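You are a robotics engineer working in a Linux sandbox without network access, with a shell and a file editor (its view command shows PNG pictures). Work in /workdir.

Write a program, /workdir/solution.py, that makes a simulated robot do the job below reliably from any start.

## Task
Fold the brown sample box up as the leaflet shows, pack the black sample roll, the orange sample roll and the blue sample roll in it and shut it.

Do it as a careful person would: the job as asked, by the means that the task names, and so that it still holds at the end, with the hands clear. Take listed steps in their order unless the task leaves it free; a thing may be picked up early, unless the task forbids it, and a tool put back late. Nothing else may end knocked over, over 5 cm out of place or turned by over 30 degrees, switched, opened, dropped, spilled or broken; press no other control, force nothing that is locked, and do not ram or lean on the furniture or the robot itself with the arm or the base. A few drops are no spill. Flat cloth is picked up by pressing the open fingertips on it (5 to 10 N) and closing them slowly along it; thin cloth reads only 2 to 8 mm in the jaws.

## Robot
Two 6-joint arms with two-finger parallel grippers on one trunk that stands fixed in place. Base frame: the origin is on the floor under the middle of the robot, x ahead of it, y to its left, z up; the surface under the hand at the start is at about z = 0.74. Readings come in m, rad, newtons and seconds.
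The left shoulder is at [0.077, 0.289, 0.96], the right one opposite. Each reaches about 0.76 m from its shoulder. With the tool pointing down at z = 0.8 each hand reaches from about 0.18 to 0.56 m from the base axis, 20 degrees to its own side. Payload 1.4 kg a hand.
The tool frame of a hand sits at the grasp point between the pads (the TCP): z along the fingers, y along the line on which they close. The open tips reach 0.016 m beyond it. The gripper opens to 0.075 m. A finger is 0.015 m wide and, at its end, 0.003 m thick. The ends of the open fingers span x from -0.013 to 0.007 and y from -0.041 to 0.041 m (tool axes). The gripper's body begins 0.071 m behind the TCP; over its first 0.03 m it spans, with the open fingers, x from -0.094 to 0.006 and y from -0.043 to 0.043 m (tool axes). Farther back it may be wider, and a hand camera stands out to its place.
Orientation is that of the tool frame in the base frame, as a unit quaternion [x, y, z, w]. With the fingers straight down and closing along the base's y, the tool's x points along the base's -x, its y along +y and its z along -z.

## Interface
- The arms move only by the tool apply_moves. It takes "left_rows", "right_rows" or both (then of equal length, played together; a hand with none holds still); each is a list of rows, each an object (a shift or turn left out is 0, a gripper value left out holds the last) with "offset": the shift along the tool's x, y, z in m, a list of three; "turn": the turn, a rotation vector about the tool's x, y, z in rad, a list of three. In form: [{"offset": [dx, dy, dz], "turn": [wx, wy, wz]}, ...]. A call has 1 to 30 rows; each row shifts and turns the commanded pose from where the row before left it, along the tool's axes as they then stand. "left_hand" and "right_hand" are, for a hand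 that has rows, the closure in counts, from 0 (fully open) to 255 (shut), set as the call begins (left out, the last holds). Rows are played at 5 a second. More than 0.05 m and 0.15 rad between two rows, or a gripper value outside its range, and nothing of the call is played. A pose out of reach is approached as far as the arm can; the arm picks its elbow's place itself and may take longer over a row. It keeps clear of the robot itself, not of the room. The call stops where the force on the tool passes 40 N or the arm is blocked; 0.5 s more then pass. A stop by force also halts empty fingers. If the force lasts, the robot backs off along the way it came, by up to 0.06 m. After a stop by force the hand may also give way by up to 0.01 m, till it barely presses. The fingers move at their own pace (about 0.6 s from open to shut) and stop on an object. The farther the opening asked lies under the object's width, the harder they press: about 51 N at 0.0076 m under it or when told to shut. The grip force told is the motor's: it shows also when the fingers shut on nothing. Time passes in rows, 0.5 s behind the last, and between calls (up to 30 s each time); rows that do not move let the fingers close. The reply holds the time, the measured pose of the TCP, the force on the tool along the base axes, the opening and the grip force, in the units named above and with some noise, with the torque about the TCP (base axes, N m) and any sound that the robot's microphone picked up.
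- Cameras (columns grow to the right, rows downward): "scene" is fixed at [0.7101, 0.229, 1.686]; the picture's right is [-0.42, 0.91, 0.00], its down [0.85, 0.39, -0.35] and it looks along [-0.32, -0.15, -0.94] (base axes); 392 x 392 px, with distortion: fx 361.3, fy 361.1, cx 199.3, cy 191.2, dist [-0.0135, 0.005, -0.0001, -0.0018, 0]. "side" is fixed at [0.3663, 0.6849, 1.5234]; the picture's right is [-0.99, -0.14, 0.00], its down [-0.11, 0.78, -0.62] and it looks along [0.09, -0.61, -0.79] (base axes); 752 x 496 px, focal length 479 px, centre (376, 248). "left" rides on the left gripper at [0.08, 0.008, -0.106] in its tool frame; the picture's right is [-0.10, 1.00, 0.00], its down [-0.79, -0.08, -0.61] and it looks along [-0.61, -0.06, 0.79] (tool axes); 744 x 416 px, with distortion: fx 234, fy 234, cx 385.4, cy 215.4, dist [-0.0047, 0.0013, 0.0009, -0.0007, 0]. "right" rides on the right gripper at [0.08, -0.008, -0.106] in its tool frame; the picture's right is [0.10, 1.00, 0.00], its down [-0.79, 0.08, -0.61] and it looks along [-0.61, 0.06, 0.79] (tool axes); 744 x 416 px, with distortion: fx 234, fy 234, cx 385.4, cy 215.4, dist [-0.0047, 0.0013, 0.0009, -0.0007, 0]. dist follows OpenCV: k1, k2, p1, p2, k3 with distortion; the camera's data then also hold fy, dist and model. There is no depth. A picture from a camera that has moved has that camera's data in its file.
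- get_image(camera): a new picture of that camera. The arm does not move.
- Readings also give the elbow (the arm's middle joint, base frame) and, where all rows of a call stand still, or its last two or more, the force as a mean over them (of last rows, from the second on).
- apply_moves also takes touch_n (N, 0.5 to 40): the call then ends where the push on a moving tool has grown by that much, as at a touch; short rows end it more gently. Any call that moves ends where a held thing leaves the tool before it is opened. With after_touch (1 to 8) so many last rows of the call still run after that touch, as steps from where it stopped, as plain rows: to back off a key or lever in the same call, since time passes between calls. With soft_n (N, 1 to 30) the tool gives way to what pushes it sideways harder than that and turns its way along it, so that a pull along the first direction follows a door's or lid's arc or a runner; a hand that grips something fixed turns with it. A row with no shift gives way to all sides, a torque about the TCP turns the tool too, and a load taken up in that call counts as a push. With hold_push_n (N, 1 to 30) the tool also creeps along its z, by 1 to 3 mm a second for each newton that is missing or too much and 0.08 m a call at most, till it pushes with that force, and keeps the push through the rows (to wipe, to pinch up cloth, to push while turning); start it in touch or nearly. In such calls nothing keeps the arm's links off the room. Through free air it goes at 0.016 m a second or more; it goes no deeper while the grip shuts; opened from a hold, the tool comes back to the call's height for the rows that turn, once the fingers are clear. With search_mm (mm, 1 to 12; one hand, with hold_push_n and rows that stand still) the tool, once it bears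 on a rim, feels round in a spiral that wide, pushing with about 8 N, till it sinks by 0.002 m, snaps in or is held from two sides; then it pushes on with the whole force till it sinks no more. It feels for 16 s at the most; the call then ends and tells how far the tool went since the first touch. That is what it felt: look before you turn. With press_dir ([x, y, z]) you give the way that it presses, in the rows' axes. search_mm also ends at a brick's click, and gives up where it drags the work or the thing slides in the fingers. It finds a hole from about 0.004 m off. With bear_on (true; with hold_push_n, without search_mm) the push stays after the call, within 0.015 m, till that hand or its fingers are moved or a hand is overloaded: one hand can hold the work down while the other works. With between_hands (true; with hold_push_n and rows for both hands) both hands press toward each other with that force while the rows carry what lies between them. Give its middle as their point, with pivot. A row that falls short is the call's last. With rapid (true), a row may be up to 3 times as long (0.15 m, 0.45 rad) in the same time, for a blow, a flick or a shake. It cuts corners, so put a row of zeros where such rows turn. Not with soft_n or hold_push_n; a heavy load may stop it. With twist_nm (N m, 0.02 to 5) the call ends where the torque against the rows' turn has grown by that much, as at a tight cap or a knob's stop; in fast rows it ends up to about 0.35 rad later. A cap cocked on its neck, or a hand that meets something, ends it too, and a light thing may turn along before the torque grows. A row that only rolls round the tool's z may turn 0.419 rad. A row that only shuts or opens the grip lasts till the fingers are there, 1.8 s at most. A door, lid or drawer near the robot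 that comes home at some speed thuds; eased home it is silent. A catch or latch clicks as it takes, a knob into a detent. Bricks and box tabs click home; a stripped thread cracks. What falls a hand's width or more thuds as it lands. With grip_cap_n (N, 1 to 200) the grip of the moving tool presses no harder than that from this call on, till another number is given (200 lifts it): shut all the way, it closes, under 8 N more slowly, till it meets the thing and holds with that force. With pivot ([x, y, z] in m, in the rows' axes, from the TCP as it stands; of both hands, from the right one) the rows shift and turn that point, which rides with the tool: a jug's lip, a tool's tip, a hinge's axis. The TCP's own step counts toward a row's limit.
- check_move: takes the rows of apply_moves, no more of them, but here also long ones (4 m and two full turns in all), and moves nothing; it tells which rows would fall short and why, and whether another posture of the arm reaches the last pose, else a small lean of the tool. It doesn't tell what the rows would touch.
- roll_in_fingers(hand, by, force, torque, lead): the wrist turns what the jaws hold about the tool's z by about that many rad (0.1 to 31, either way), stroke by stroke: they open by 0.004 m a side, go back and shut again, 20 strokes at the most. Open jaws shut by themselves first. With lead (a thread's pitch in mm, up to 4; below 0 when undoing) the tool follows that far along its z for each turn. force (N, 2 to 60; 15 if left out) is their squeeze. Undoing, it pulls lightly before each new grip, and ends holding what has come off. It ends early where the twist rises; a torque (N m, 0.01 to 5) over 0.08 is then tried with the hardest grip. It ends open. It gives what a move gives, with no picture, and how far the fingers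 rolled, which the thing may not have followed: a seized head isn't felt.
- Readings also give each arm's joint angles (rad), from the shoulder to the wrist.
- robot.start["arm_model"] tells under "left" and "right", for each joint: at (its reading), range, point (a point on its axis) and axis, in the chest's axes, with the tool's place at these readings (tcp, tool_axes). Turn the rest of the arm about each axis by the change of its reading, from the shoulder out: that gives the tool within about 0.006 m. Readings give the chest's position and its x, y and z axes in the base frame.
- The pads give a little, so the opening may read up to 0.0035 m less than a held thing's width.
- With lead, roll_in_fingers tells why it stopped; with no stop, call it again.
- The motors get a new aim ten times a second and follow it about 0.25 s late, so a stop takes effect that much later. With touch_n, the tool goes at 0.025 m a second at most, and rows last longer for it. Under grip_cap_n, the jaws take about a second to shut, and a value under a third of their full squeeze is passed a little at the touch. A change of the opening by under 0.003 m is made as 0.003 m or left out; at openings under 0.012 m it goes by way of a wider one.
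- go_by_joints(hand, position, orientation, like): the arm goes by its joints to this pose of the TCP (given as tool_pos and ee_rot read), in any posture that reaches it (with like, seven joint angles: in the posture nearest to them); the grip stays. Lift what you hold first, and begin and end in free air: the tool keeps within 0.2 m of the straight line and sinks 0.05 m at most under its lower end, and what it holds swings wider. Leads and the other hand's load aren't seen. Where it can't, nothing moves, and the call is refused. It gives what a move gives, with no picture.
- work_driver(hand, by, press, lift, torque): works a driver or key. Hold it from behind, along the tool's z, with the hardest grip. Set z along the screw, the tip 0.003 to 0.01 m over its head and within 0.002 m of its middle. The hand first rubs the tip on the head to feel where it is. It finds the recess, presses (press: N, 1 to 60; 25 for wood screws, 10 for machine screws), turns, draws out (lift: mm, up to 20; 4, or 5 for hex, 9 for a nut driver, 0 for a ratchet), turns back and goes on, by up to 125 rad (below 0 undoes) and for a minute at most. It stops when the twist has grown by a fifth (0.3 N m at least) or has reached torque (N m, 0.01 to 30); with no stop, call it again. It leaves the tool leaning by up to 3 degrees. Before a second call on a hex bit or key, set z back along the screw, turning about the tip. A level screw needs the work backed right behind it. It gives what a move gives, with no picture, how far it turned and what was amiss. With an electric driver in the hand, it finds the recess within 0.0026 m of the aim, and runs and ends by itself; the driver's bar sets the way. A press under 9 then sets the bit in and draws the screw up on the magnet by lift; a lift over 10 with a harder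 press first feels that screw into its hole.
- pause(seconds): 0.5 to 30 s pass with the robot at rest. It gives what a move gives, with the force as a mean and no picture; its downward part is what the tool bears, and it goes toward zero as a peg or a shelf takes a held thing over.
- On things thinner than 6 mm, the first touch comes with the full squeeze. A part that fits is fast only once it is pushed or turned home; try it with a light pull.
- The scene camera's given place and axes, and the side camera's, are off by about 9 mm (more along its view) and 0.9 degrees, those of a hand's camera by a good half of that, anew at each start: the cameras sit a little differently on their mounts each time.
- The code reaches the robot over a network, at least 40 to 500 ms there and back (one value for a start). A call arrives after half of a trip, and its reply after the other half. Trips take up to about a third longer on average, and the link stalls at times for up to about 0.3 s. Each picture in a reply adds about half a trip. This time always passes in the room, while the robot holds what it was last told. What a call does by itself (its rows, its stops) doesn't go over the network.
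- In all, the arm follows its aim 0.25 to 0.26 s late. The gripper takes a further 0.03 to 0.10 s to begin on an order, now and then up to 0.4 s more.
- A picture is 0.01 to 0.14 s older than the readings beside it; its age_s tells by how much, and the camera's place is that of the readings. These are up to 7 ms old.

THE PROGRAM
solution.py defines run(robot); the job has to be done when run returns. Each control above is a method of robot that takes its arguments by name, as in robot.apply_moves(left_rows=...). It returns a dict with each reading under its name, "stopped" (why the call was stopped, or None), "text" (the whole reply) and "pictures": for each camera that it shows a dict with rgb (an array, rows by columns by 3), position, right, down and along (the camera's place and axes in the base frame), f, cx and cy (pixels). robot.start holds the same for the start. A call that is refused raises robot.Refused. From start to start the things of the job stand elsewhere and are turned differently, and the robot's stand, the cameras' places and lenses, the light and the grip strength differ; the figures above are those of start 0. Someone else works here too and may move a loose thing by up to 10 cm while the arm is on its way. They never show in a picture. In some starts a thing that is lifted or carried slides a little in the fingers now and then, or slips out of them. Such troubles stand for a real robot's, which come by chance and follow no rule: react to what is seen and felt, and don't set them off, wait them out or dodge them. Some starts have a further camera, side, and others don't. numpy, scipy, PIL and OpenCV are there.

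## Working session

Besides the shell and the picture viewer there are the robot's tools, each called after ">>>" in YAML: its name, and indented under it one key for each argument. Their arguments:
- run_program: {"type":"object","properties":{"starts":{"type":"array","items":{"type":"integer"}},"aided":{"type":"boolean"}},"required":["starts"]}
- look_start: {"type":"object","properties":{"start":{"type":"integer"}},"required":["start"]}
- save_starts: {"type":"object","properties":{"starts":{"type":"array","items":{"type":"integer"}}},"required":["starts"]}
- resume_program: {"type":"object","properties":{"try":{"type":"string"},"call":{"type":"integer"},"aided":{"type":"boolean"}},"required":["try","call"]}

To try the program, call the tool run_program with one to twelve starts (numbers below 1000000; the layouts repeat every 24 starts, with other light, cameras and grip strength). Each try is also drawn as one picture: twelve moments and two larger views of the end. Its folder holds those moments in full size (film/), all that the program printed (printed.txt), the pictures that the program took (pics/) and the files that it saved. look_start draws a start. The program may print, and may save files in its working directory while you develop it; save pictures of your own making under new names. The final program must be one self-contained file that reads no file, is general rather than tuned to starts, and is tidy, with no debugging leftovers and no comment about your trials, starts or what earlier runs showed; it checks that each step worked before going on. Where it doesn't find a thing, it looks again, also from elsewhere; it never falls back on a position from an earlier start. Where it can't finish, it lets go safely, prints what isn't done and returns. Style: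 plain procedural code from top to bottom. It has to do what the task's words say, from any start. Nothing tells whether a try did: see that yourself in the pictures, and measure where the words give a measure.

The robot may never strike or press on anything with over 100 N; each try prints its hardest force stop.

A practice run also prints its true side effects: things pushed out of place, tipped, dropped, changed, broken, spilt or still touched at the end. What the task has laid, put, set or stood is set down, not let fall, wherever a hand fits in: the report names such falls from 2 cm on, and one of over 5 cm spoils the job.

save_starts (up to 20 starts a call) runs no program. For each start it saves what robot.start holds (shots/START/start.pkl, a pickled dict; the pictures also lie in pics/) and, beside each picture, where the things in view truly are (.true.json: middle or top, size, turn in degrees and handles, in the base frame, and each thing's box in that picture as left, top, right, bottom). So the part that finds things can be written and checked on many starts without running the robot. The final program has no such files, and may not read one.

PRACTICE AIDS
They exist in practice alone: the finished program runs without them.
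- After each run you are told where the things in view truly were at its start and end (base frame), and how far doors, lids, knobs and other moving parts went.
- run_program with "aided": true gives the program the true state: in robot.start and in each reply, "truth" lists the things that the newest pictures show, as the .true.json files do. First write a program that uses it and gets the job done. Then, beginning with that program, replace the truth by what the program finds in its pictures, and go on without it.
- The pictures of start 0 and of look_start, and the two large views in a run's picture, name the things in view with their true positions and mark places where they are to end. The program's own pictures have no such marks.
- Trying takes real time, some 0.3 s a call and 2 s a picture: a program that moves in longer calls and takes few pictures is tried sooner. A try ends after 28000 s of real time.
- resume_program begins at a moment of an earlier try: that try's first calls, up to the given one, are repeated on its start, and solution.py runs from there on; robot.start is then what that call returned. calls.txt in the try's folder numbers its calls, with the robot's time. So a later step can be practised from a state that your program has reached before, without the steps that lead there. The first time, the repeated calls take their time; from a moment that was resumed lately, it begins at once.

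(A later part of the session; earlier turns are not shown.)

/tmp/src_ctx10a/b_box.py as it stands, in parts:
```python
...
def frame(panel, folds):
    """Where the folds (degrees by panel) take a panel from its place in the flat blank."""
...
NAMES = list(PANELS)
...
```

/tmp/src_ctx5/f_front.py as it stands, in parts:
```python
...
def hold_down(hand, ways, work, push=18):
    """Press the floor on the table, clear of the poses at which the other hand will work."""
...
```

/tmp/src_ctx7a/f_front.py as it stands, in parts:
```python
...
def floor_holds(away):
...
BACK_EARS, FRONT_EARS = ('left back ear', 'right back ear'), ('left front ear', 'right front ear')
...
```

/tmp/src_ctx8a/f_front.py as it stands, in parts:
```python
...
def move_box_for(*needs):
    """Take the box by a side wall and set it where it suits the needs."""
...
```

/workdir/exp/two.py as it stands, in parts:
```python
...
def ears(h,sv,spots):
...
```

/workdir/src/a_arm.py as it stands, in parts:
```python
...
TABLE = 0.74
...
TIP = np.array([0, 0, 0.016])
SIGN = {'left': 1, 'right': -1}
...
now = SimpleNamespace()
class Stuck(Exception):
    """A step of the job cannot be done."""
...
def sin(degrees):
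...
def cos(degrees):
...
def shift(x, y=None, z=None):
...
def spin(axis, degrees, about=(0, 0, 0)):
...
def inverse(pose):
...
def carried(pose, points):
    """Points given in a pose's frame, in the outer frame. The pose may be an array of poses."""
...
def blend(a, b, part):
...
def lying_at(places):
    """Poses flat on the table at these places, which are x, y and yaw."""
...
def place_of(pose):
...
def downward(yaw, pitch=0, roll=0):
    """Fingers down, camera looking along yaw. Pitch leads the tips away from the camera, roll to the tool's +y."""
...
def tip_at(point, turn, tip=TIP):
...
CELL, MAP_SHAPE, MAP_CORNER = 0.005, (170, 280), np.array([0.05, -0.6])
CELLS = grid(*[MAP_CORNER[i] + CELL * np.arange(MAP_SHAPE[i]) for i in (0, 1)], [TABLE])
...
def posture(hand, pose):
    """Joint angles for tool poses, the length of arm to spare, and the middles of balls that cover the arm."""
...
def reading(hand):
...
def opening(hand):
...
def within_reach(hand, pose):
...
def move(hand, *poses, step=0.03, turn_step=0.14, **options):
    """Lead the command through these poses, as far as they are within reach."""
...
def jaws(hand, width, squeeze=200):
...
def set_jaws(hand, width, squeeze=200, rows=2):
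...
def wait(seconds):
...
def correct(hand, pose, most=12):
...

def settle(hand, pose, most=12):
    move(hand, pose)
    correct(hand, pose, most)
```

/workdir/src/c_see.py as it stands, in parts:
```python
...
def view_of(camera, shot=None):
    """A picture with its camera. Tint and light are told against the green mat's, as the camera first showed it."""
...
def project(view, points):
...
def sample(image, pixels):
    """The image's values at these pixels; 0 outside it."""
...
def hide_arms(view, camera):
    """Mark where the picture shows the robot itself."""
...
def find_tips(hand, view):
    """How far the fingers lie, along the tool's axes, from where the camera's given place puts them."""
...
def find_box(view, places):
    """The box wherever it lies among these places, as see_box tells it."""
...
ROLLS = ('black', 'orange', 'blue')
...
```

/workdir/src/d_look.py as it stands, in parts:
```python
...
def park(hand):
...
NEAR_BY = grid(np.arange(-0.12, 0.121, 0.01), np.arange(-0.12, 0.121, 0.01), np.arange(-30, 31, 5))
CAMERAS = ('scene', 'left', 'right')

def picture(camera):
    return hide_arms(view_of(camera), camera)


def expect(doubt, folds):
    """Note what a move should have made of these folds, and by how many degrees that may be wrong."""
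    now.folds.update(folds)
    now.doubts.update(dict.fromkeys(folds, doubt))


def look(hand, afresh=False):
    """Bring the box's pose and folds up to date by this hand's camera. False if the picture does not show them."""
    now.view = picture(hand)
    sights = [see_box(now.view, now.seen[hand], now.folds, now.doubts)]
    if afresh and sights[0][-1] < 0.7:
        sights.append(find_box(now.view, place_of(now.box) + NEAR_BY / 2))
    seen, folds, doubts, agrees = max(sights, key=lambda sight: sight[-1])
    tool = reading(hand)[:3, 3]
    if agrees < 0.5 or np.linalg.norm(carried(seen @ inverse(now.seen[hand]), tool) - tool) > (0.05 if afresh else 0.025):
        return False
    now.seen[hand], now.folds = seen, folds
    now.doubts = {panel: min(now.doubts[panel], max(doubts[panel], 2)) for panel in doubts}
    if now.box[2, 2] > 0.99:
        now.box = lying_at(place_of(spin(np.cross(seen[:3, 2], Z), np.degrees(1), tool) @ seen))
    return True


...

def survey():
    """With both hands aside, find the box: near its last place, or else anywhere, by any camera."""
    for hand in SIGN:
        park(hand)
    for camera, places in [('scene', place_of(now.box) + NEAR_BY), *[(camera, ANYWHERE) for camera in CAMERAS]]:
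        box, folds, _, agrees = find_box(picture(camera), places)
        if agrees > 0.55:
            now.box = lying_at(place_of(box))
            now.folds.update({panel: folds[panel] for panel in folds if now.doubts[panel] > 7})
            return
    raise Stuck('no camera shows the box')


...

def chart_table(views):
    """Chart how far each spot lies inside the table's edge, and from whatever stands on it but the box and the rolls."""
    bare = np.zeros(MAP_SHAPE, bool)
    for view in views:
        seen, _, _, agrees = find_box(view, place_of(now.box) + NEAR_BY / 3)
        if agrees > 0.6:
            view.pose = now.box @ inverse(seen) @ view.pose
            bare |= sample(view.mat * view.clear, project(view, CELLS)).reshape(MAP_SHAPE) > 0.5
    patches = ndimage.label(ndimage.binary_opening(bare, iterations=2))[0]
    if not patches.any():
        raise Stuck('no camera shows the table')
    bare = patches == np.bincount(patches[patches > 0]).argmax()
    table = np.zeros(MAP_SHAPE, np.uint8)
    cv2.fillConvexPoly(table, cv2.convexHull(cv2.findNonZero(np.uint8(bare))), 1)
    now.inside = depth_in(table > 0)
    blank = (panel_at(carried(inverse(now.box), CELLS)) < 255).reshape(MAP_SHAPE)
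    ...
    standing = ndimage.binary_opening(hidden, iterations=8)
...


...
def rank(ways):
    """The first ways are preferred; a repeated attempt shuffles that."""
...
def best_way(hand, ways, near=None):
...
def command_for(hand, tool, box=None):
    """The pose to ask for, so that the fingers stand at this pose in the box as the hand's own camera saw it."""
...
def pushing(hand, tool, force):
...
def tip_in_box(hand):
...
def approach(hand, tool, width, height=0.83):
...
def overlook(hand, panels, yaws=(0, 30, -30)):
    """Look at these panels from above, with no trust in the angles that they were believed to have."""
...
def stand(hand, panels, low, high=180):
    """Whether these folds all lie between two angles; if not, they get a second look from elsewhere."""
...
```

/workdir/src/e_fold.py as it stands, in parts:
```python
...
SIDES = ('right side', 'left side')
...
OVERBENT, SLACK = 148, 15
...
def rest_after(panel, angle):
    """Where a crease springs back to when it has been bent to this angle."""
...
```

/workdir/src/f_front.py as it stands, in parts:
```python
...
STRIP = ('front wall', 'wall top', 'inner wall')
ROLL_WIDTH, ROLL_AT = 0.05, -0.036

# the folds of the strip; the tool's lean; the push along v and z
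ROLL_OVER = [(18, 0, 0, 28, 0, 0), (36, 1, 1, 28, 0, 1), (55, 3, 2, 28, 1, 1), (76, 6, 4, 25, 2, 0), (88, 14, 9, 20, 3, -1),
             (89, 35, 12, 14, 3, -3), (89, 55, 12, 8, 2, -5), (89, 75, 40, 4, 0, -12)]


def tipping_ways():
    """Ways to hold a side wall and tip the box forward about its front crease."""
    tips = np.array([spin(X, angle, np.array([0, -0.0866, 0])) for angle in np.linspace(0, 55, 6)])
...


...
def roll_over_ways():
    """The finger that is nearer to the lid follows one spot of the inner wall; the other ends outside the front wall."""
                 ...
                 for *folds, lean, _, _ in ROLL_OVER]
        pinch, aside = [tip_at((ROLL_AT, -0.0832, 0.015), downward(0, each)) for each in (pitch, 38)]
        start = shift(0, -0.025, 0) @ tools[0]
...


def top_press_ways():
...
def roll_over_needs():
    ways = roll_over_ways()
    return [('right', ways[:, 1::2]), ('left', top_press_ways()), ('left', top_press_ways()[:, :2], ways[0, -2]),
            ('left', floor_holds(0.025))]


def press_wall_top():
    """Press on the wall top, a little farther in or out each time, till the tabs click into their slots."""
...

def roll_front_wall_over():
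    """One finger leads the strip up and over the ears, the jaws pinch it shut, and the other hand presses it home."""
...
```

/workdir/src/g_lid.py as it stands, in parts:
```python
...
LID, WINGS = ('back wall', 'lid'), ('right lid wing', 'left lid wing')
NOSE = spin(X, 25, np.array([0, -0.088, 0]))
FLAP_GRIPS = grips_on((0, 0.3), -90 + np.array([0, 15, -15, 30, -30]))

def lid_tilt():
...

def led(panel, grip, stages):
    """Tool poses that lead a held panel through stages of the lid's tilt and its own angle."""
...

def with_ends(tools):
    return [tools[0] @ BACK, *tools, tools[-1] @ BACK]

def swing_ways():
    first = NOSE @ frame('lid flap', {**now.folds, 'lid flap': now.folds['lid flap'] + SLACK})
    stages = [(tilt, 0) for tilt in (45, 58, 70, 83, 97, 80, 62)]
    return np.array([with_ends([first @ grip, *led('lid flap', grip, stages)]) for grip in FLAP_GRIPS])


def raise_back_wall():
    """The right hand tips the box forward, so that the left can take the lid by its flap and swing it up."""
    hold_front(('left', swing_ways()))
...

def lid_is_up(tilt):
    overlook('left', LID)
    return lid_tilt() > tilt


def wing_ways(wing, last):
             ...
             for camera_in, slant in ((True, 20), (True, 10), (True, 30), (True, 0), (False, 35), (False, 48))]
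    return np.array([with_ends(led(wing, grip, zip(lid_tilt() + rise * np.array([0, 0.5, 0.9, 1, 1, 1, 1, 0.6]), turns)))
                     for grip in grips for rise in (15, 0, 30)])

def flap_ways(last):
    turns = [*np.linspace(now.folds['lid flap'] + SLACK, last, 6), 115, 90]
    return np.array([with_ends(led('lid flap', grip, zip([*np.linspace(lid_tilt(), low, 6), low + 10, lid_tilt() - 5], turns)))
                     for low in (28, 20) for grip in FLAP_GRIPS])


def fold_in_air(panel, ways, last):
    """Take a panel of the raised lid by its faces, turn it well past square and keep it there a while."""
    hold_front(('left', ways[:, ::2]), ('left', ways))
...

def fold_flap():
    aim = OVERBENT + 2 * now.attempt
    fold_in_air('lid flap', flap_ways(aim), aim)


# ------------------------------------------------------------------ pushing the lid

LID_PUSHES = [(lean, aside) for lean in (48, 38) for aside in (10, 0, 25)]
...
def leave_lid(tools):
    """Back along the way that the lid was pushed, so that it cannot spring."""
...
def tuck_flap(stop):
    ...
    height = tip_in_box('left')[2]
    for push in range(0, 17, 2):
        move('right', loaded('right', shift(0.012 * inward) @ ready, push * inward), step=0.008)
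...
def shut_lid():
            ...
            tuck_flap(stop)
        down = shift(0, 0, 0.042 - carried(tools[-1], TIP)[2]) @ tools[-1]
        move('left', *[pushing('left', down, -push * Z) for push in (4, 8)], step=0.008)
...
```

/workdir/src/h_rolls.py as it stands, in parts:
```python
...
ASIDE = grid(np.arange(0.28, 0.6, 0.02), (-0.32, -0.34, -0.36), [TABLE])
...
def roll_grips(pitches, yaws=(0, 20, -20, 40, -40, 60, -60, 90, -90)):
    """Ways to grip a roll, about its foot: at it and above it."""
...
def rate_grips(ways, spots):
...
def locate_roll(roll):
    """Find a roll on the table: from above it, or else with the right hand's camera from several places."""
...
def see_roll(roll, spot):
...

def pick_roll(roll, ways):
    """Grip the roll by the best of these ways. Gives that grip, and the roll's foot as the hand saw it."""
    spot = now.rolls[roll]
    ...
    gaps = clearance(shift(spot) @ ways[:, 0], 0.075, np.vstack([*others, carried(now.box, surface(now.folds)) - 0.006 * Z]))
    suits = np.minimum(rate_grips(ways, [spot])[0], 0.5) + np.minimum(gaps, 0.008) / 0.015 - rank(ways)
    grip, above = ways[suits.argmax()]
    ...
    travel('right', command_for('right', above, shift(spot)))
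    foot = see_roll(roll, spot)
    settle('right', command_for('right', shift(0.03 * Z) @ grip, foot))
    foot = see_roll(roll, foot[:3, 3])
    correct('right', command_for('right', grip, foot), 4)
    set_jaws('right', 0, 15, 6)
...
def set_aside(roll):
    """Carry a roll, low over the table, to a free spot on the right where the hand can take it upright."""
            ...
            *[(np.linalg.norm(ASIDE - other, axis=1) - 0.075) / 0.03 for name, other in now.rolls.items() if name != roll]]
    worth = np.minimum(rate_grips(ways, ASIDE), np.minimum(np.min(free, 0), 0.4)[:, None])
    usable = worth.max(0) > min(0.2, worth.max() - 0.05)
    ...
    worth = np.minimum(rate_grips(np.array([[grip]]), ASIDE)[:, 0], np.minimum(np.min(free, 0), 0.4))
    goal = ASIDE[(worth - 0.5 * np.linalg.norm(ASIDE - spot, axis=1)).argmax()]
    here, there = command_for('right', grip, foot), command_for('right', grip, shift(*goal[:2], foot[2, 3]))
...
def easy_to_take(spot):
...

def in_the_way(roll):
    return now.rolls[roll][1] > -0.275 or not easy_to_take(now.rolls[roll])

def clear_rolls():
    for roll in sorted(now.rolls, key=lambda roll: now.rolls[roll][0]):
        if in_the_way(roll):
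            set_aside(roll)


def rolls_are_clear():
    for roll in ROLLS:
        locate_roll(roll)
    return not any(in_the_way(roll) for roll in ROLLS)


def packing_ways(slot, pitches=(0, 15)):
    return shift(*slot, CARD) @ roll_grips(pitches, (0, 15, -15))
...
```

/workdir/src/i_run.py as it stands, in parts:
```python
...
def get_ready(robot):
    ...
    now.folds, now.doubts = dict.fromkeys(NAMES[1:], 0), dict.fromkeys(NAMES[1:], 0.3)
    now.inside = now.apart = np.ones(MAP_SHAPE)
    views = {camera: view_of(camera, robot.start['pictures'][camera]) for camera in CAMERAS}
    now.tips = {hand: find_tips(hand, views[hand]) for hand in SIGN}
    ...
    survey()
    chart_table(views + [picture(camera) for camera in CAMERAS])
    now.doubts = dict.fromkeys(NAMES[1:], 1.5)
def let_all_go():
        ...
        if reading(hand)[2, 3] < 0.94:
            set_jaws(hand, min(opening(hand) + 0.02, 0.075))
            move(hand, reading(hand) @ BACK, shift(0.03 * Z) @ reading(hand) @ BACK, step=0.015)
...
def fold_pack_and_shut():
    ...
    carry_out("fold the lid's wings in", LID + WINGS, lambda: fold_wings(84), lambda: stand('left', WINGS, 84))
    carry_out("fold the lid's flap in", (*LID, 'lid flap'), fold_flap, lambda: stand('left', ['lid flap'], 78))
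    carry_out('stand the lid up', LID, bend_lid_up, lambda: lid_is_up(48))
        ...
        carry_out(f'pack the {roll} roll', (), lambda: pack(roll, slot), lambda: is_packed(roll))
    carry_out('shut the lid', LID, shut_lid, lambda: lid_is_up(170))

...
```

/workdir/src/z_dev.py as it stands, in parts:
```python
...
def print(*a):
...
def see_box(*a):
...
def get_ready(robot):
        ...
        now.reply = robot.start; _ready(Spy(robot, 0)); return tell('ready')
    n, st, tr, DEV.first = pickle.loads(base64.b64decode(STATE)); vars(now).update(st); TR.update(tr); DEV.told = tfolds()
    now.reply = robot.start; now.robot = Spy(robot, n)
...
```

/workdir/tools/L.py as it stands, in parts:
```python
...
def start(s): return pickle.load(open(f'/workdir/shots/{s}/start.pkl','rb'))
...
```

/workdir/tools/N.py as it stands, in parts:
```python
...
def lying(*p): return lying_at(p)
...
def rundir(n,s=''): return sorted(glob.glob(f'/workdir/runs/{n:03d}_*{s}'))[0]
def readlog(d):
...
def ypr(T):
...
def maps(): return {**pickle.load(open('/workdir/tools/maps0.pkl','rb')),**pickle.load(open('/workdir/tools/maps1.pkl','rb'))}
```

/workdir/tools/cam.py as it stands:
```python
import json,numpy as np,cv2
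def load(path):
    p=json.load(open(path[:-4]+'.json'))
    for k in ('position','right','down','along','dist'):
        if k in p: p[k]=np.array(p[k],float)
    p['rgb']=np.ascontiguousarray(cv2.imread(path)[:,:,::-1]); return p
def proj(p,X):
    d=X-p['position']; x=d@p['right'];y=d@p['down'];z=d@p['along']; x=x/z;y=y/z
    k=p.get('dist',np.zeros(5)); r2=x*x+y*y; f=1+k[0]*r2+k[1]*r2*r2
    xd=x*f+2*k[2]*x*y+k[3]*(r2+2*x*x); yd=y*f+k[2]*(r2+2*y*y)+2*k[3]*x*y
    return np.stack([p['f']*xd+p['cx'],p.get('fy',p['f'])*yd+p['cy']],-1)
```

```bash
cd /workdir
cat > /tmp/t.py <<'EOF'
exec(open('/workdir/tools/N.py').read())
d=rundir(66,'start18')
vars(now).update(pickle.load(open(d+'/state_1.pkl','rb'))[1])
for n,name,r,c,TR in readlog(d):
    if 45<=n<=49 and 'left_tool_pos' in r:
        now.reply=r; print(n,name,reading('right')[:3,3],ypr(reading('right')),c['right'][:3,3],ypr(c['right']),within_reach('right',c['right']),r['text'].split('\n')[-2][:100])
ways=roll_grips((0, 15, 28, 38, 44, 50, 55, 60))
for x in (.70,.716,.725,.735):
    R=rate_grips(ways,[np.array([x,-.14,.74])])[0]; i=R.argmax(); print(x,R.max(),ypr(ways[i,0]),posture('right',shift(x,-.14,.74)@ways[i])[1],posture('right',shift(x,-.14,.74)@ways[i])[0])
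M=maps()
print(type(M[0]), list(M[0].keys()) if isinstance(M[0],dict) else None)
print(sorted((round(float(np.hypot(*(s[:2]-[.06,-.3]))),3),k) for k,m in M.items() for s in m['rolls'].values())[-12:])
EOF
python3 /tmp/t.py; cat tools/data.py | head -40; ls shots/0 shots/0/pics
```

```text
45 apply_moves [ 0.418 -0.354  0.821] [ 0.29  26.602  1.227] [ 0.42  -0.355  0.824] [ 0.129 26.935  1.029] 0.859536078609275 chest position: [0.0001, -0.0002, 0.9601]
46 apply_moves [ 0.419 -0.354  0.822] [ 0.177 26.49   1.254] [ 0.42  -0.355  0.824] [ 0.129 26.935  1.029] 0.859536078609275 chest position: [0.0001, -0.0002, 0.9601]
47 apply_moves [ 0.709 -0.19   0.869] [16.636 45.43   0.141] [ 0.712 -0.188  0.876] [16.633 46.142  0.011] 0.02672296792867291 chest position: [0.0001, -0.0002, 0.9601]
48 apply_moves [ 0.709 -0.191  0.871] [16.638 45.683  0.104] [ 0.712 -0.188  0.876] [16.633 46.142  0.011] 0.02672296792867291 chest position: [0.0001, -0.0002, 0.9601]
49 apply_moves [ 0.708 -0.192  0.866] [16.484 45.168  0.117] [ 0.709 -0.191  0.871] [16.638 45.683  0.104] 0.04868488486751477 chest position: [0.0001, -0.0002, 0.9601]
0.7 0.3966207484608188 [-0. 50.  0.] [0.04  0.035] [[0.294 1.202 1.028 0.061 1.795 0.192]
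 [0.294 1.076 0.986 0.228 1.795 0.192]]
0.716 0.3966207484608188 [-0. 50.  0.] [0.024 0.02 ] [[0.286 1.285 0.856 0.148 1.788 0.187]
 [0.286 1.169 0.803 0.317 1.788 0.187]]
0.725 0.28599017931176257 [20. 50.  0.] [0.019 0.015] [[ 0.214  1.32   0.787  0.166  1.468 -0.087]
 [ 0.214  1.208  0.731  0.335  1.468 -0.087]]
0.735 0.043098928091506256 [20. 50.  0.] [0.009 0.006] [[ 0.211  1.4    0.623  0.251  1.465 -0.089]
 [ 0.211  1.304  0.538  0.431  1.465 -0.089]]
<class 'dict'> ['command', 'cast', 'seen', 'rolls', 'hold', 'clicked', 'attempt', 'lost', 'folds', 'doubts', 'inside', 'apart', 'tips', 'box']
[(0.567, 12), (0.573, 10), (0.582, 15), (0.584, 1), (0.587, 15), (0.589, 5), (0.599, 3), (0.613, 8), (0.639, 6), (0.643, 20), (0.662, 14), (0.676, 18)]
exec(open('/workdir/tools/N.py').read())
from cam import load
def samples(d):
    log=readlog(d); fs=[f for f in sorted(glob.glob(d+'/pics/*.png'),key=lambda f:int(f.split('/')[-1].split('_')[0])) if '/000_' not in f]
    ev=[]; last=None
    for i,(n,name,r,c,TR) in enumerate(log):
        if 'left_tool_pos' in r: last=r
        if name=='get_image': ev.append((n,last,TR))
    if len(ev)!=len(fs): print('mismatch',d,len(ev),len(fs))
    for f,(n,r,TR) in zip(fs[::-1],ev[::-1]): yield f,f[:-4].split('_')[-1],n,r,TR
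def alldata(runs):
    return [s for k in runs for d in sorted(glob.glob(f'/workdir/runs/{k:03d}_*')) for s in list(samples(d))[::-1]]
shots/0:
pics
start.pkl

shots/0/pics:
000_left.json
000_left.png
000_left.true.json
000_right.json
000_right.png
000_right.true.json
000_scene.json
000_scene.png
000_scene.true.json
000_side.json
000_side.png
000_side.true.json
```

```bash
cd /workdir && cat > /tmp/t.py <<'EOF'
exec(open('/workdir/tools/N.py').read())
E=[]
for s in range(0,40):
    st=pickle.load(open(f'/workdir/shots/{s}/start.pkl','rb')); now.reply=st
    tr=json.load(open(f'/workdir/shots/{s}/pics/000_scene.true.json')); tr=tr['things'] if isinstance(tr,dict) else tr
    b=[t for t in tr if t['name']=='brown sample box'][0]; B=lying(*b['centre'][:2],b['yaw'])
    now.cast={}; now.folds, now.doubts = dict.fromkeys(NAMES[1:], 0), dict.fromkeys(NAMES[1:], 0.3)
    views={c:view_of(c,st['pictures'][c]) for c in CAMERAS}; now.tips={h:find_tips(h,views[h]) for h in SIGN}
    out=[]; row=[]
    for c,v in views.items():
        hide_arms(v,c); seen,_,_,q=find_box(v,place_of(B)+NEAR_BY/3)
        if c!='scene':
            seen=spin(np.cross(seen[:3,2],Z),np.degrees(1),reading(c)[:3,3])@seen
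        e=(place_of(seen)-place_of(B))*[1000,1000,1]; out.append(f'{c} {np.round(e).astype(int).tolist()} z{(seen[2,3]-TABLE)*1000:.0f} q{q:.2f}'); row.append([*e,q])
    E.append(row)
    if s<12: print(s,' | '.join(out))
E=np.array(E); ok=E[...,3]>.6
for i,c in enumerate(CAMERAS): print(c,ok[:,i].sum(),E[ok[:,i],i,:3].mean(0),E[ok[:,i],i,:3].std(0),np.abs(E[ok[:,i],i,:3]).max(0))
m=(E[...,:3]*ok[...,None]).sum(1)/ok.sum(1)[:,None]; print(m.mean(0),m.std(0),np.abs(m).max(0))
EOF
time python3 /tmp/t.py
```

```text
0 scene [17, 2, 0] z6 q0.85 | left [4, -3, 1] z-3 q0.92 | right [2, 7, 0] z4 q0.88
1 scene [-26, -3, 1] z-4 q0.83 | left [-3, -2, 1] z9 q0.88 | right [5, -8, 0] z2 q0.89
2 scene [4, 15, 0] z1 q0.83 | left [7, 9, 2] z3 q0.89 | right [-16, 4, 2] z3 q0.89
3 scene [-14, 1, 1] z5 q0.86 | left [-2, -10, -1] z-1 q0.92 | right [-2, 3, 1] z-11 q0.90
4 scene [-28, -8, 0] z1 q0.84 | left [3, 2, 2] z-6 q0.91 | right [2, 1, 1] z-9 q0.92
5 scene [-11, 20, 0] z2 q0.80 | left [2, 19, 1] z2 q0.90 | right [38, -11, -7] z1 q0.89
6 scene [-1, -13, 0] z4 q0.86 | left [3, -2, -2] z9 q0.90 | right [2, 4, -1] z-1 q0.91
7 scene [-4, -5, 0] z-2 q0.87 | left [-6, -3, -1] z-3 q0.90 | right [-10, 0, 3] z-3 q0.88
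8 scene [-11, 16, -1] z15 q0.84 | left [3, 9, 0] z1 q0.91 | right [-10, 8, 3] z-6 q0.92
9 scene [2, -9, 1] z11 q0.87 | left [-3, -3, -5] z3 q0.92 | right [-3, -1, 1] z3 q0.89
10 scene [-3, -15, 1] z2 q0.86 | left [4, -15, -4] z2 q0.87 | right [5, -5, -1] z-1 q0.89
11 scene [-3, -17, 0] z-1 q0.86 | left [3, -17, -2] z-11 q0.90 | right [2, 4, 0] z-11 q0.84
scene 40 [-1.959 -2.147  0.183] [10.858 11.292  0.596] [28.399 23.657  1.42 ]
left 40 [-0.482 -2.004 -0.192] [4.102 9.576 2.834] [ 8.597 19.078  6.928]
right 40 [-0.695  2.115  0.575] [12.475  7.115  2.194] [43.975 25.729  7.518]
[-1.045 -0.679  0.189] [5.328 6.391 1.102] [14.953 14.331  2.008]
real	1m2.729s
user	1m1.915s
sys	0m1.315s
```

```bash
cd /workdir && cp -r src /tmp/src_ctx11a && cat > /tmp/ed.py <<'EOF'
def sub(f, a, b):
    p = '/workdir/src/' + f; s = open(p).read()
    assert s.count(a) == 1, (f, s.count(a), a[:70])
    open(p, 'w').write(s.replace(a, b))
def between(f, a, b, new):
    p = '/workdir/src/' + f; s = open(p).read()
    i = s.index(a); j = s.index(b, i) if b else len(s)
    open(p, 'w').write(s[:i] + new + s[j:])
EOF
cp /tmp/ed.py tools/ed.py; cat > /tmp/e1.py <<'EOF'
exec(open('/workdir/tools/ed.py').read())
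sub('a_arm.py', """def settle(hand, pose, most=12):
    move(hand, pose)""", """def settle(hand, pose, most=12):
    move(hand, pose, step=0.018)""")

# --- looking
sub('d_look.py', """def picture(camera):
    return hide_arms(view_of(camera), camera)
""", """def picture(camera):
    view = view_of(camera)
    if camera == 'scene':
        view.pose = now.scene_fix @ view.pose
    return hide_arms(view, camera)


def levelled(seen, about):
    \"\"\"The place of a box that a hand saw aslant, since the hand leans otherwise than it is read.\"\"\"
    return place_of(spin(np.cross(seen[:3, 2], Z), np.degrees(1), about) @ seen)
""")
sub('d_look.py', "lying_at(place_of(spin(np.cross(seen[:3, 2], Z), np.degrees(1), tool) @ seen))", "lying_at(levelled(seen, tool))")
sub('d_look.py', '''def survey():''', '''def best_match(view, box, *choices):
    """Of these sets of folds, take on the one that the picture bears out best. Gives its number."""
    sights = [see_box(view, box, {**now.folds, **folds}, {**now.doubts, **dict.fromkeys(folds, 3)}) for folds in choices]
    best = int(np.argmax([sight[-1] for sight in sights]))
    expect(8, {panel: sights[best][1][panel] for panel in choices[best]})
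    return best


def survey():''')
between('d_look.py', 'def chart_table(views):', "    patches = ndimage.label(", '''def align(views):
    """Set the cameras right: the box lies at the mean of the places that they give it. Gives the views that show it."""
    sights = [(view, find_box(view, place_of(now.box) + NEAR_BY / 3)) for view in views]
    sights = [(view, sight[0]) for view, sight in sights if sight[-1] > 0.6]
    if not sights:
        raise Stuck('no camera shows the box clearly')
    places = [place_of(seen) if view.pose[2, 3] > 1.3 else levelled(seen, view.pose[:3, 3]) for view, seen in sights]
    now.scene_fix = shift(*(np.mean(places, 0) - place_of(now.box))[:2], 0)
    now.box = now.scene_fix @ now.box
    for view, seen in sights:
        view.pose = now.box @ inverse(seen) @ view.pose
    return [view for view, _ in sights]


def chart_table(views):
    """Chart how far each spot lies inside the table's edge, and from whatever stands on it but the box and the rolls."""
    bare = np.any([sample(view.mat * view.clear, project(view, CELLS)).reshape(MAP_SHAPE) > 0.5 for view in views], 0)
''')
sub('i_run.py', "chart_table(views + [picture(camera) for camera in CAMERAS])", "chart_table(align(views + [picture(camera) for camera in CAMERAS]))")
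sub('i_run.py', "    now.inside = now.apart = np.ones(MAP_SHAPE)\n", "    now.inside, now.apart, now.scene_fix = np.ones(MAP_SHAPE), np.ones(MAP_SHAPE), np.eye(4)\n")
sub('i_run.py', "set_jaws(hand, min(opening(hand) + 0.02, 0.075))", "set_jaws(hand, 0.075 if opening(hand) > 0.012 else 0.025)")

# --- roll-over
between('f_front.py', 'ROLL_WIDTH, ROLL_AT', 'def tipping_ways', '''ROLL_WIDTH, ROLL_AT = 0.05, -0.036
LOCKED, SPRUNG = dict(zip(STRIP, (89, 79, 100))), dict(zip(STRIP, (55, 50, 55)))

# the folds of the strip; the tool's lean; the push along v and z
ROLL_OVER = [(21, 0, 0, 20, 0, 0), (36, 1, 1, 28, 0, 1), (55, 3, 2, 28, 1, 1), (76, 6, 4, 25, 2, 0), (88, 14, 9, 20, 3, -1),
             (89, 35, 12, 14, 3, -3), (89, 55, 12, 8, 2, -5)]


''')
sub('f_front.py', "pinch, aside = [tip_at((ROLL_AT, -0.0832, 0.015), downward(0, each)) for each in (pitch, 38)]",
    "pinch, aside = [tip_at((ROLL_AT, -0.0832, z), downward(0, each)) for z, each in ((0.009, pitch), (0.015, 38))]")
sub('f_front.py', "return [('right', ways[:, 1::2]), ('left', top_press_ways())", "return [('right', ways[:, [1, 3, 5, 7, 9, 10]]), ('left', top_press_ways())")
between('f_front.py', 'def roll_front_wall_over():', None, '''def push_inner_wall_down(top, bottom):
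    """Down from where the finger has got to, no harder than it takes; if the ears are in the way, also backward."""
    top = shift((tip_in_box('right') - carried(top, TIP)) * Y) @ top
    low, high = carried(np.array([bottom, top]), TIP)[:, 2]
    effort, height = 8, tip_in_box('right')[2]
    while effort < 28 and height > low + 0.004:
        tool = blend(bottom, top, np.interp(height - 0.006, (low, high), (0, 1)))
        move('right', pushing('right', tool, [0, min(0.7 * (18 - effort), 1), -min(effort, 18)]), step=0.012)
        before, height = height, tip_in_box('right')[2]
        effort = effort + 3 if height > before - 0.003 else max(effort - 1.5, 6)
    if height > 0.024:
        raise Stuck('the inner wall does not pass the ears')


def roll_front_wall_over():
    """One finger leads the strip up and over the ears, the jaws pinch it shut, and the other hand presses it home."""
    move_box_for(*roll_over_needs())
    way = roll_over_ways()[best_way('right', roll_over_ways())[0]]
    above, start, *tools, pinch, aside, clear = way
    hold_down('left', floor_holds(0.025), way, -25 * Z)
    approach('right', above, ROLL_WIDTH)
    move('right', command_for('right', start), step=0.01)
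    correct('right', command_for('right', start), 4)
    now.clicked = False
    for tool, stage in zip(tools, ROLL_OVER):
        move('right', pushing('right', tool, [0, *stage[-2:]]), step=0.012)
    push_inner_wall_down(tools[-1], pinch)
    move('right', *[command_for('right', pinch)] * 5, **jaws('right', 0))
    if not 0.0065 < opening('right') < 0.013:
        raise Stuck('the pinch did not bring the inner wall to the front wall')
    set_jaws('right', 0, 14)
    move('right', command_for('right', aside))
    expect(3, {**dict.fromkeys(SIDES, 89), **dict.fromkeys(FRONT_EARS, 90), **dict(zip(STRIP, (90, 73, 107)))})
    if not now.clicked:
        press_wall_top()
    expect(3, LOCKED if now.clicked else SPRUNG)
    set_jaws('right', 0.03 if now.clicked else 0.075, rows=3)
    move('right', reading('right'), command_for('right', clear))


def front_wall_holds():
    overlook('left', STRIP[:1])
    if now.clicked and now.folds['front wall'] > 75 or best_match(now.view, now.seen['left'], SPRUNG, LOCKED):
        expect(1, {**dict.fromkeys(SIDES, 89), **dict.fromkeys(FRONT_EARS, 90), **LOCKED})
        return True
    return False
''')

# --- lid
between('g_lid.py', 'def led(panel', 'def with_ends', '''def led(panel, grip, tilts, angles, pulls=0.0):
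    """Tool poses that lead a held panel through tilts of the lid and angles of its own, and pull the lid taut."""
    return [shift(0, pull * cos(tilt), pull * sin(tilt))
            @ frame(panel, {**now.folds, 'back wall': tilt - now.folds['lid'], panel: angle}) @ grip
            for tilt, angle, pull in np.broadcast(tilts, angles, pulls)]


''')
between('g_lid.py', 'def swing_ways():', 'def raise_back_wall', '''def swing_ways():
    """A slack lid would bend at its own crease, and not at the back wall's."""
    first = NOSE @ frame('lid flap', {**now.folds, 'lid flap': now.folds['lid flap'] + SLACK})
    tilts, pulls = (45, 58, 70, 83, 97, 80, 62), np.array([5, 10, 14, 14, 14, 10, 3]) / 1000
    return np.array([with_ends([first @ grip, *led('lid flap', grip, tilts, 0, pulls)]) for grip in FLAP_GRIPS])


''')
sub('g_lid.py', '''def lid_is_up(tilt):
    overlook('left', LID)
    return lid_tilt() > tilt
''', '''def lid_is_up(tilt):
    overlook('left', LID)
    return lid_tilt() > tilt and now.folds['back wall'] > 28 - 5 * now.attempt
''')
sub('g_lid.py', "led(wing, grip, zip(lid_tilt() + rise * np.array([0, 0.5, 0.9, 1, 1, 1, 1, 0.6]), turns)))", "led(wing, grip, lid_tilt() + rise * np.array([0, 0.5, 0.9, 1, 1, 1, 1, 0.6]), turns))")
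between('g_lid.py', 'def flap_ways(last):', 'def fold_in_air', '''def flap_ways(last):
    rest, pulls = rest_after('lid flap', last), np.array([0, 4, 6, 6, 6, 6, 4, 0]) / 1000
    turns = [*np.linspace(now.folds['lid flap'] + SLACK, last, 6), (last + rest) / 2, rest]
    return np.array([with_ends(led('lid flap', grip, [*np.linspace(lid_tilt(), low, 6), low + 5, min(lid_tilt(), low + 15)],
                                   turns, pulls)) for low in (38, 30, 22) for grip in FLAP_GRIPS])


''')
between('g_lid.py', 'def fold_flap():', '# ------------------------------------------------------------------ pushing the lid', '''def fold_flap():
    """The flap is left a little short of square: its spring against the front wall is what keeps the lid shut."""
    aim = 52 if now.folds['lid flap'] > FLAP_REST[1] else 135 + 3 * now.attempt
    fold_in_air('lid flap', flap_ways(aim), aim)


''')
sub('g_lid.py', "FLAP_GRIPS = grips_on", "FLAP_REST = 76, 85\nFLAP_GRIPS = grips_on")
sub('i_run.py', "stand('left', ['lid flap'], 78)", "stand('left', ['lid flap'], *FLAP_REST)")
sub('g_lid.py', "for push in range(0, 17, 2):", "for push in range(0, 23, 2):")
between('g_lid.py', "        down = shift(0, 0, 0.042", None, '''        down = shift(0, 0, 0.038 - carried(tools[-1], TIP)[2]) @ tools[-1]
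        move('left', pushing('left', down, -6 * Z), step=0.008)
        wait(30)
        if tip_in_box('left')[2] < 0.047:
            move('left', command_for('left', down), command_for('left', shift(0.03 * Z) @ down), step=0.003)
            tools = tools[len(tools) // 3:]
    leave_lid(tools)
    move('right', command_for('right', above))


def lid_is_shut():
    """First from afar, since the lid may have sprung up; then from near by."""
    for hand in SIGN:
        park(hand)
    best_match(picture('scene'), now.box, *[dict(zip(LID, folds)) for folds in ((88, 90), (54, 57), (52, 38), (42, 18))])
    overlook('left', LID)
    return lid_tilt() > 171
''')
sub('i_run.py', "shut_lid, lambda: lid_is_up(170))", "shut_lid, lid_is_shut)")

# --- rolls
sub('h_rolls.py', '''def pick_roll(roll, ways):
    """Grip the roll by the best of these ways. Gives that grip, and the roll's foot as the hand saw it."""''',
 '''def pick_roll(roll, ways, later=0.5):
    """Grip the roll by the way that suits best, now and later. Gives that grip, and the roll's foot as the hand saw it."""''')
sub('h_rolls.py', "np.minimum(rate_grips(ways, [spot])[0], 0.5) + np.minimum(gaps, 0.008) / 0.015 - rank(ways)",
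 "np.minimum(rate_grips(ways, [spot])[0], later)\n    suits += (suits > 0.05) * (1 + np.minimum(gaps, 0.008).clip(-0.01) / 0.015) - rank(ways)")
sub('h_rolls.py', '''    foot = see_roll(roll, spot)
    settle('right', command_for('right', shift(0.03 * Z) @ grip, foot))
    foot = see_roll(roll, foot[:3, 3])
''', '''    first = see_roll(roll, spot)
    settle('right', command_for('right', shift(0.03 * Z) @ grip, first))
    foot = see_roll(roll, first[:3, 3])
    if np.linalg.norm((foot - first)[:2, 3]) > 0.015:
        raise Stuck(f'the {roll} roll has moved')
''')
between('h_rolls.py', "    worth = np.minimum(rate_grips(ways, ASIDE), np.minimum(np.min(free", "    goal = ASIDE[", '''    free = np.minimum(np.min(free, 0), 0.4)
    grip, foot = pick_roll(roll, ways, np.minimum(rate_grips(ways, ASIDE), free[:, None]).max(0))
    worth = np.minimum(rate_grips(np.array([[grip]]), ASIDE)[:, 0], free)
''')
between('h_rolls.py', "def in_the_way(roll):", "def packing_ways", '''def clear_rolls():
    for roll, spot in sorted(now.rolls.items(), key=lambda each: each[1][0]):
        if spot[1] > -0.275 or not easy_to_take(spot):
            set_aside(roll)


def rolls_are_clear():
    for roll in ROLLS:
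        locate_roll(roll)
    return all(spot[1] < -0.265 for spot in now.rolls.values())


''')
sub('z_dev.py', "vars(now).update(st);", "now.scene_fix = np.eye(4); vars(now).update(st);")
EOF
python3 /tmp/e1.py && ./mk - && cat tools/dry.py | head -80
```

```text
# dry.py START: run solution.py on a kinematic fake robot; the first look uses the saved start pictures
import sys,pickle,os,numpy as np,time,json
os.makedirs('/tmp/dry'+sys.argv[1],exist_ok=True); os.chdir('/tmp/dry'+sys.argv[1]); G={}; exec(open('/workdir/solution.py').read(),G); now=G['now']; R=G['Rotation']
st=pickle.load(open(f'/workdir/shots/{sys.argv[1]}/start.pkl','rb')); st.pop('truth',0)
T={t['name']:t for t in json.load(open(f'/workdir/shots/{sys.argv[1]}/pics/000_scene.true.json'))['things']}
class Fake:
    class Refused(Exception): pass
    def __init__(s):
        s.T={h:G['pose_of'](st[h+'_tool_pos'],R.from_quat(st[h+'_ee_rot']).as_matrix()) for h in G['SIGN']}; s.w={h:.075 for h in s.T}; s.t=0; s.cap=200; s.start=st; s.said={}
    def rep(s,text=''):
        r={'stopped':None,'text':text,'t':s.t}
        for h,T in s.T.items(): r.update({h+'_tool_pos':T[:3,3].copy(),h+'_ee_rot':R.from_matrix(T[:3,:3]).as_quat(),h+'_opening':s.w[h] or (.05 if s.cap==15 and h=='right' else .008),h+'_grasp_force':0 if s.w[h] else 20,h+'_contact_force':np.zeros(3)})
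        return r
    def say(s,what,h,g):
        f=sys._getframe(2); names=[]
        while f: names.append(f.f_code.co_name); f=f.f_back
        names=[n for n in names if n not in ('g','call','play','move','<lambda>')]
        if s.said.get(what,-9)<s.t-3: print('   !!!',what,h,round(g,3),names[:3]); s.said[what]=s.t
    def apply_moves(s,**k):
        s.cap=k.get('grip_cap_n',s.cap); free='travel' in [sys._getframe(i).f_code.co_name for i in range(1,5)]
        for h in s.T:
            if h+'_hand' in k: s.w[h]=.075*(1-k[h+'_hand']/255)
            for row in k.get(h+'_rows',[]):
                s.T[h]=s.T[h]@G['pose_of'](row['offset'],R.from_rotvec(row.get('turn',[0,0,0])).as_matrix()); s.t+=.2
                o=G['OTHER'][h]; g=G['gap_between'](G['posture'](h,s.T[h])[2],G['arm_balls'](o,s.T[o]))
                if g<0: s.say('arms',h,g)
                if free:
                    g=G['clearance'](s.T[h]@G['shift'](now.tips[h]),s.w[h],G['carried'](now.box,G['surface'](now.folds)))
                    if g<.006: s.say('card',h,g)
        s.t+=.8; return s.rep('click' if 'press_wall_top' in [sys._getframe(i).f_code.co_name for i in range(1,6)] else '')
    def pause(s,seconds): s.t+=seconds; return s.rep()
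def look(h,afresh=False): now.seen[h]=now.box; now.view=None; return True
G['look']=look; G['survey']=lambda:None; ct=G['chart_table']; G['chart_table']=lambda v:ct(v[:3]); G['picture']=lambda c:None
G['locate_roll']=lambda r:now.rolls.setdefault(r,np.array([*T[r+' sample roll']['centre'][:2],.74])); G['see_roll']=lambda r,s:G['shift'](s); G['find_roll']=lambda *a:(0,1)
tb=G['tip_in_box']; G['tip_in_box']=lambda h:tb(h)*[1,1,.3 if sys._getframe(1).f_code.co_name in('roll_front_wall_over','shut_lid') else 1]
tell=G['tell']; G['tell']=lambda tag='',h=None,every=False: tell(tag,None,False) if tag.split()[0] in ('==','carry_for','drag_to') or '-v' in sys.argv else None
mv=G['move']
def move(h,*p,**k):
    mv(h,*p,**k)
    if now.command[h] is not p[-1]: print('   !!! short',h,sys._getframe(1).f_code.co_name,sys._getframe(2).f_code.co_name,G['posture'](h,p[-1])[0].round(2),'%.3f'%G['posture'](h,p[-1])[1])
G['move']=move; G['DRY']=True; G['print']=lambda *a:None if 'click' in str(a) else print(*a); G['run'](Fake())
```

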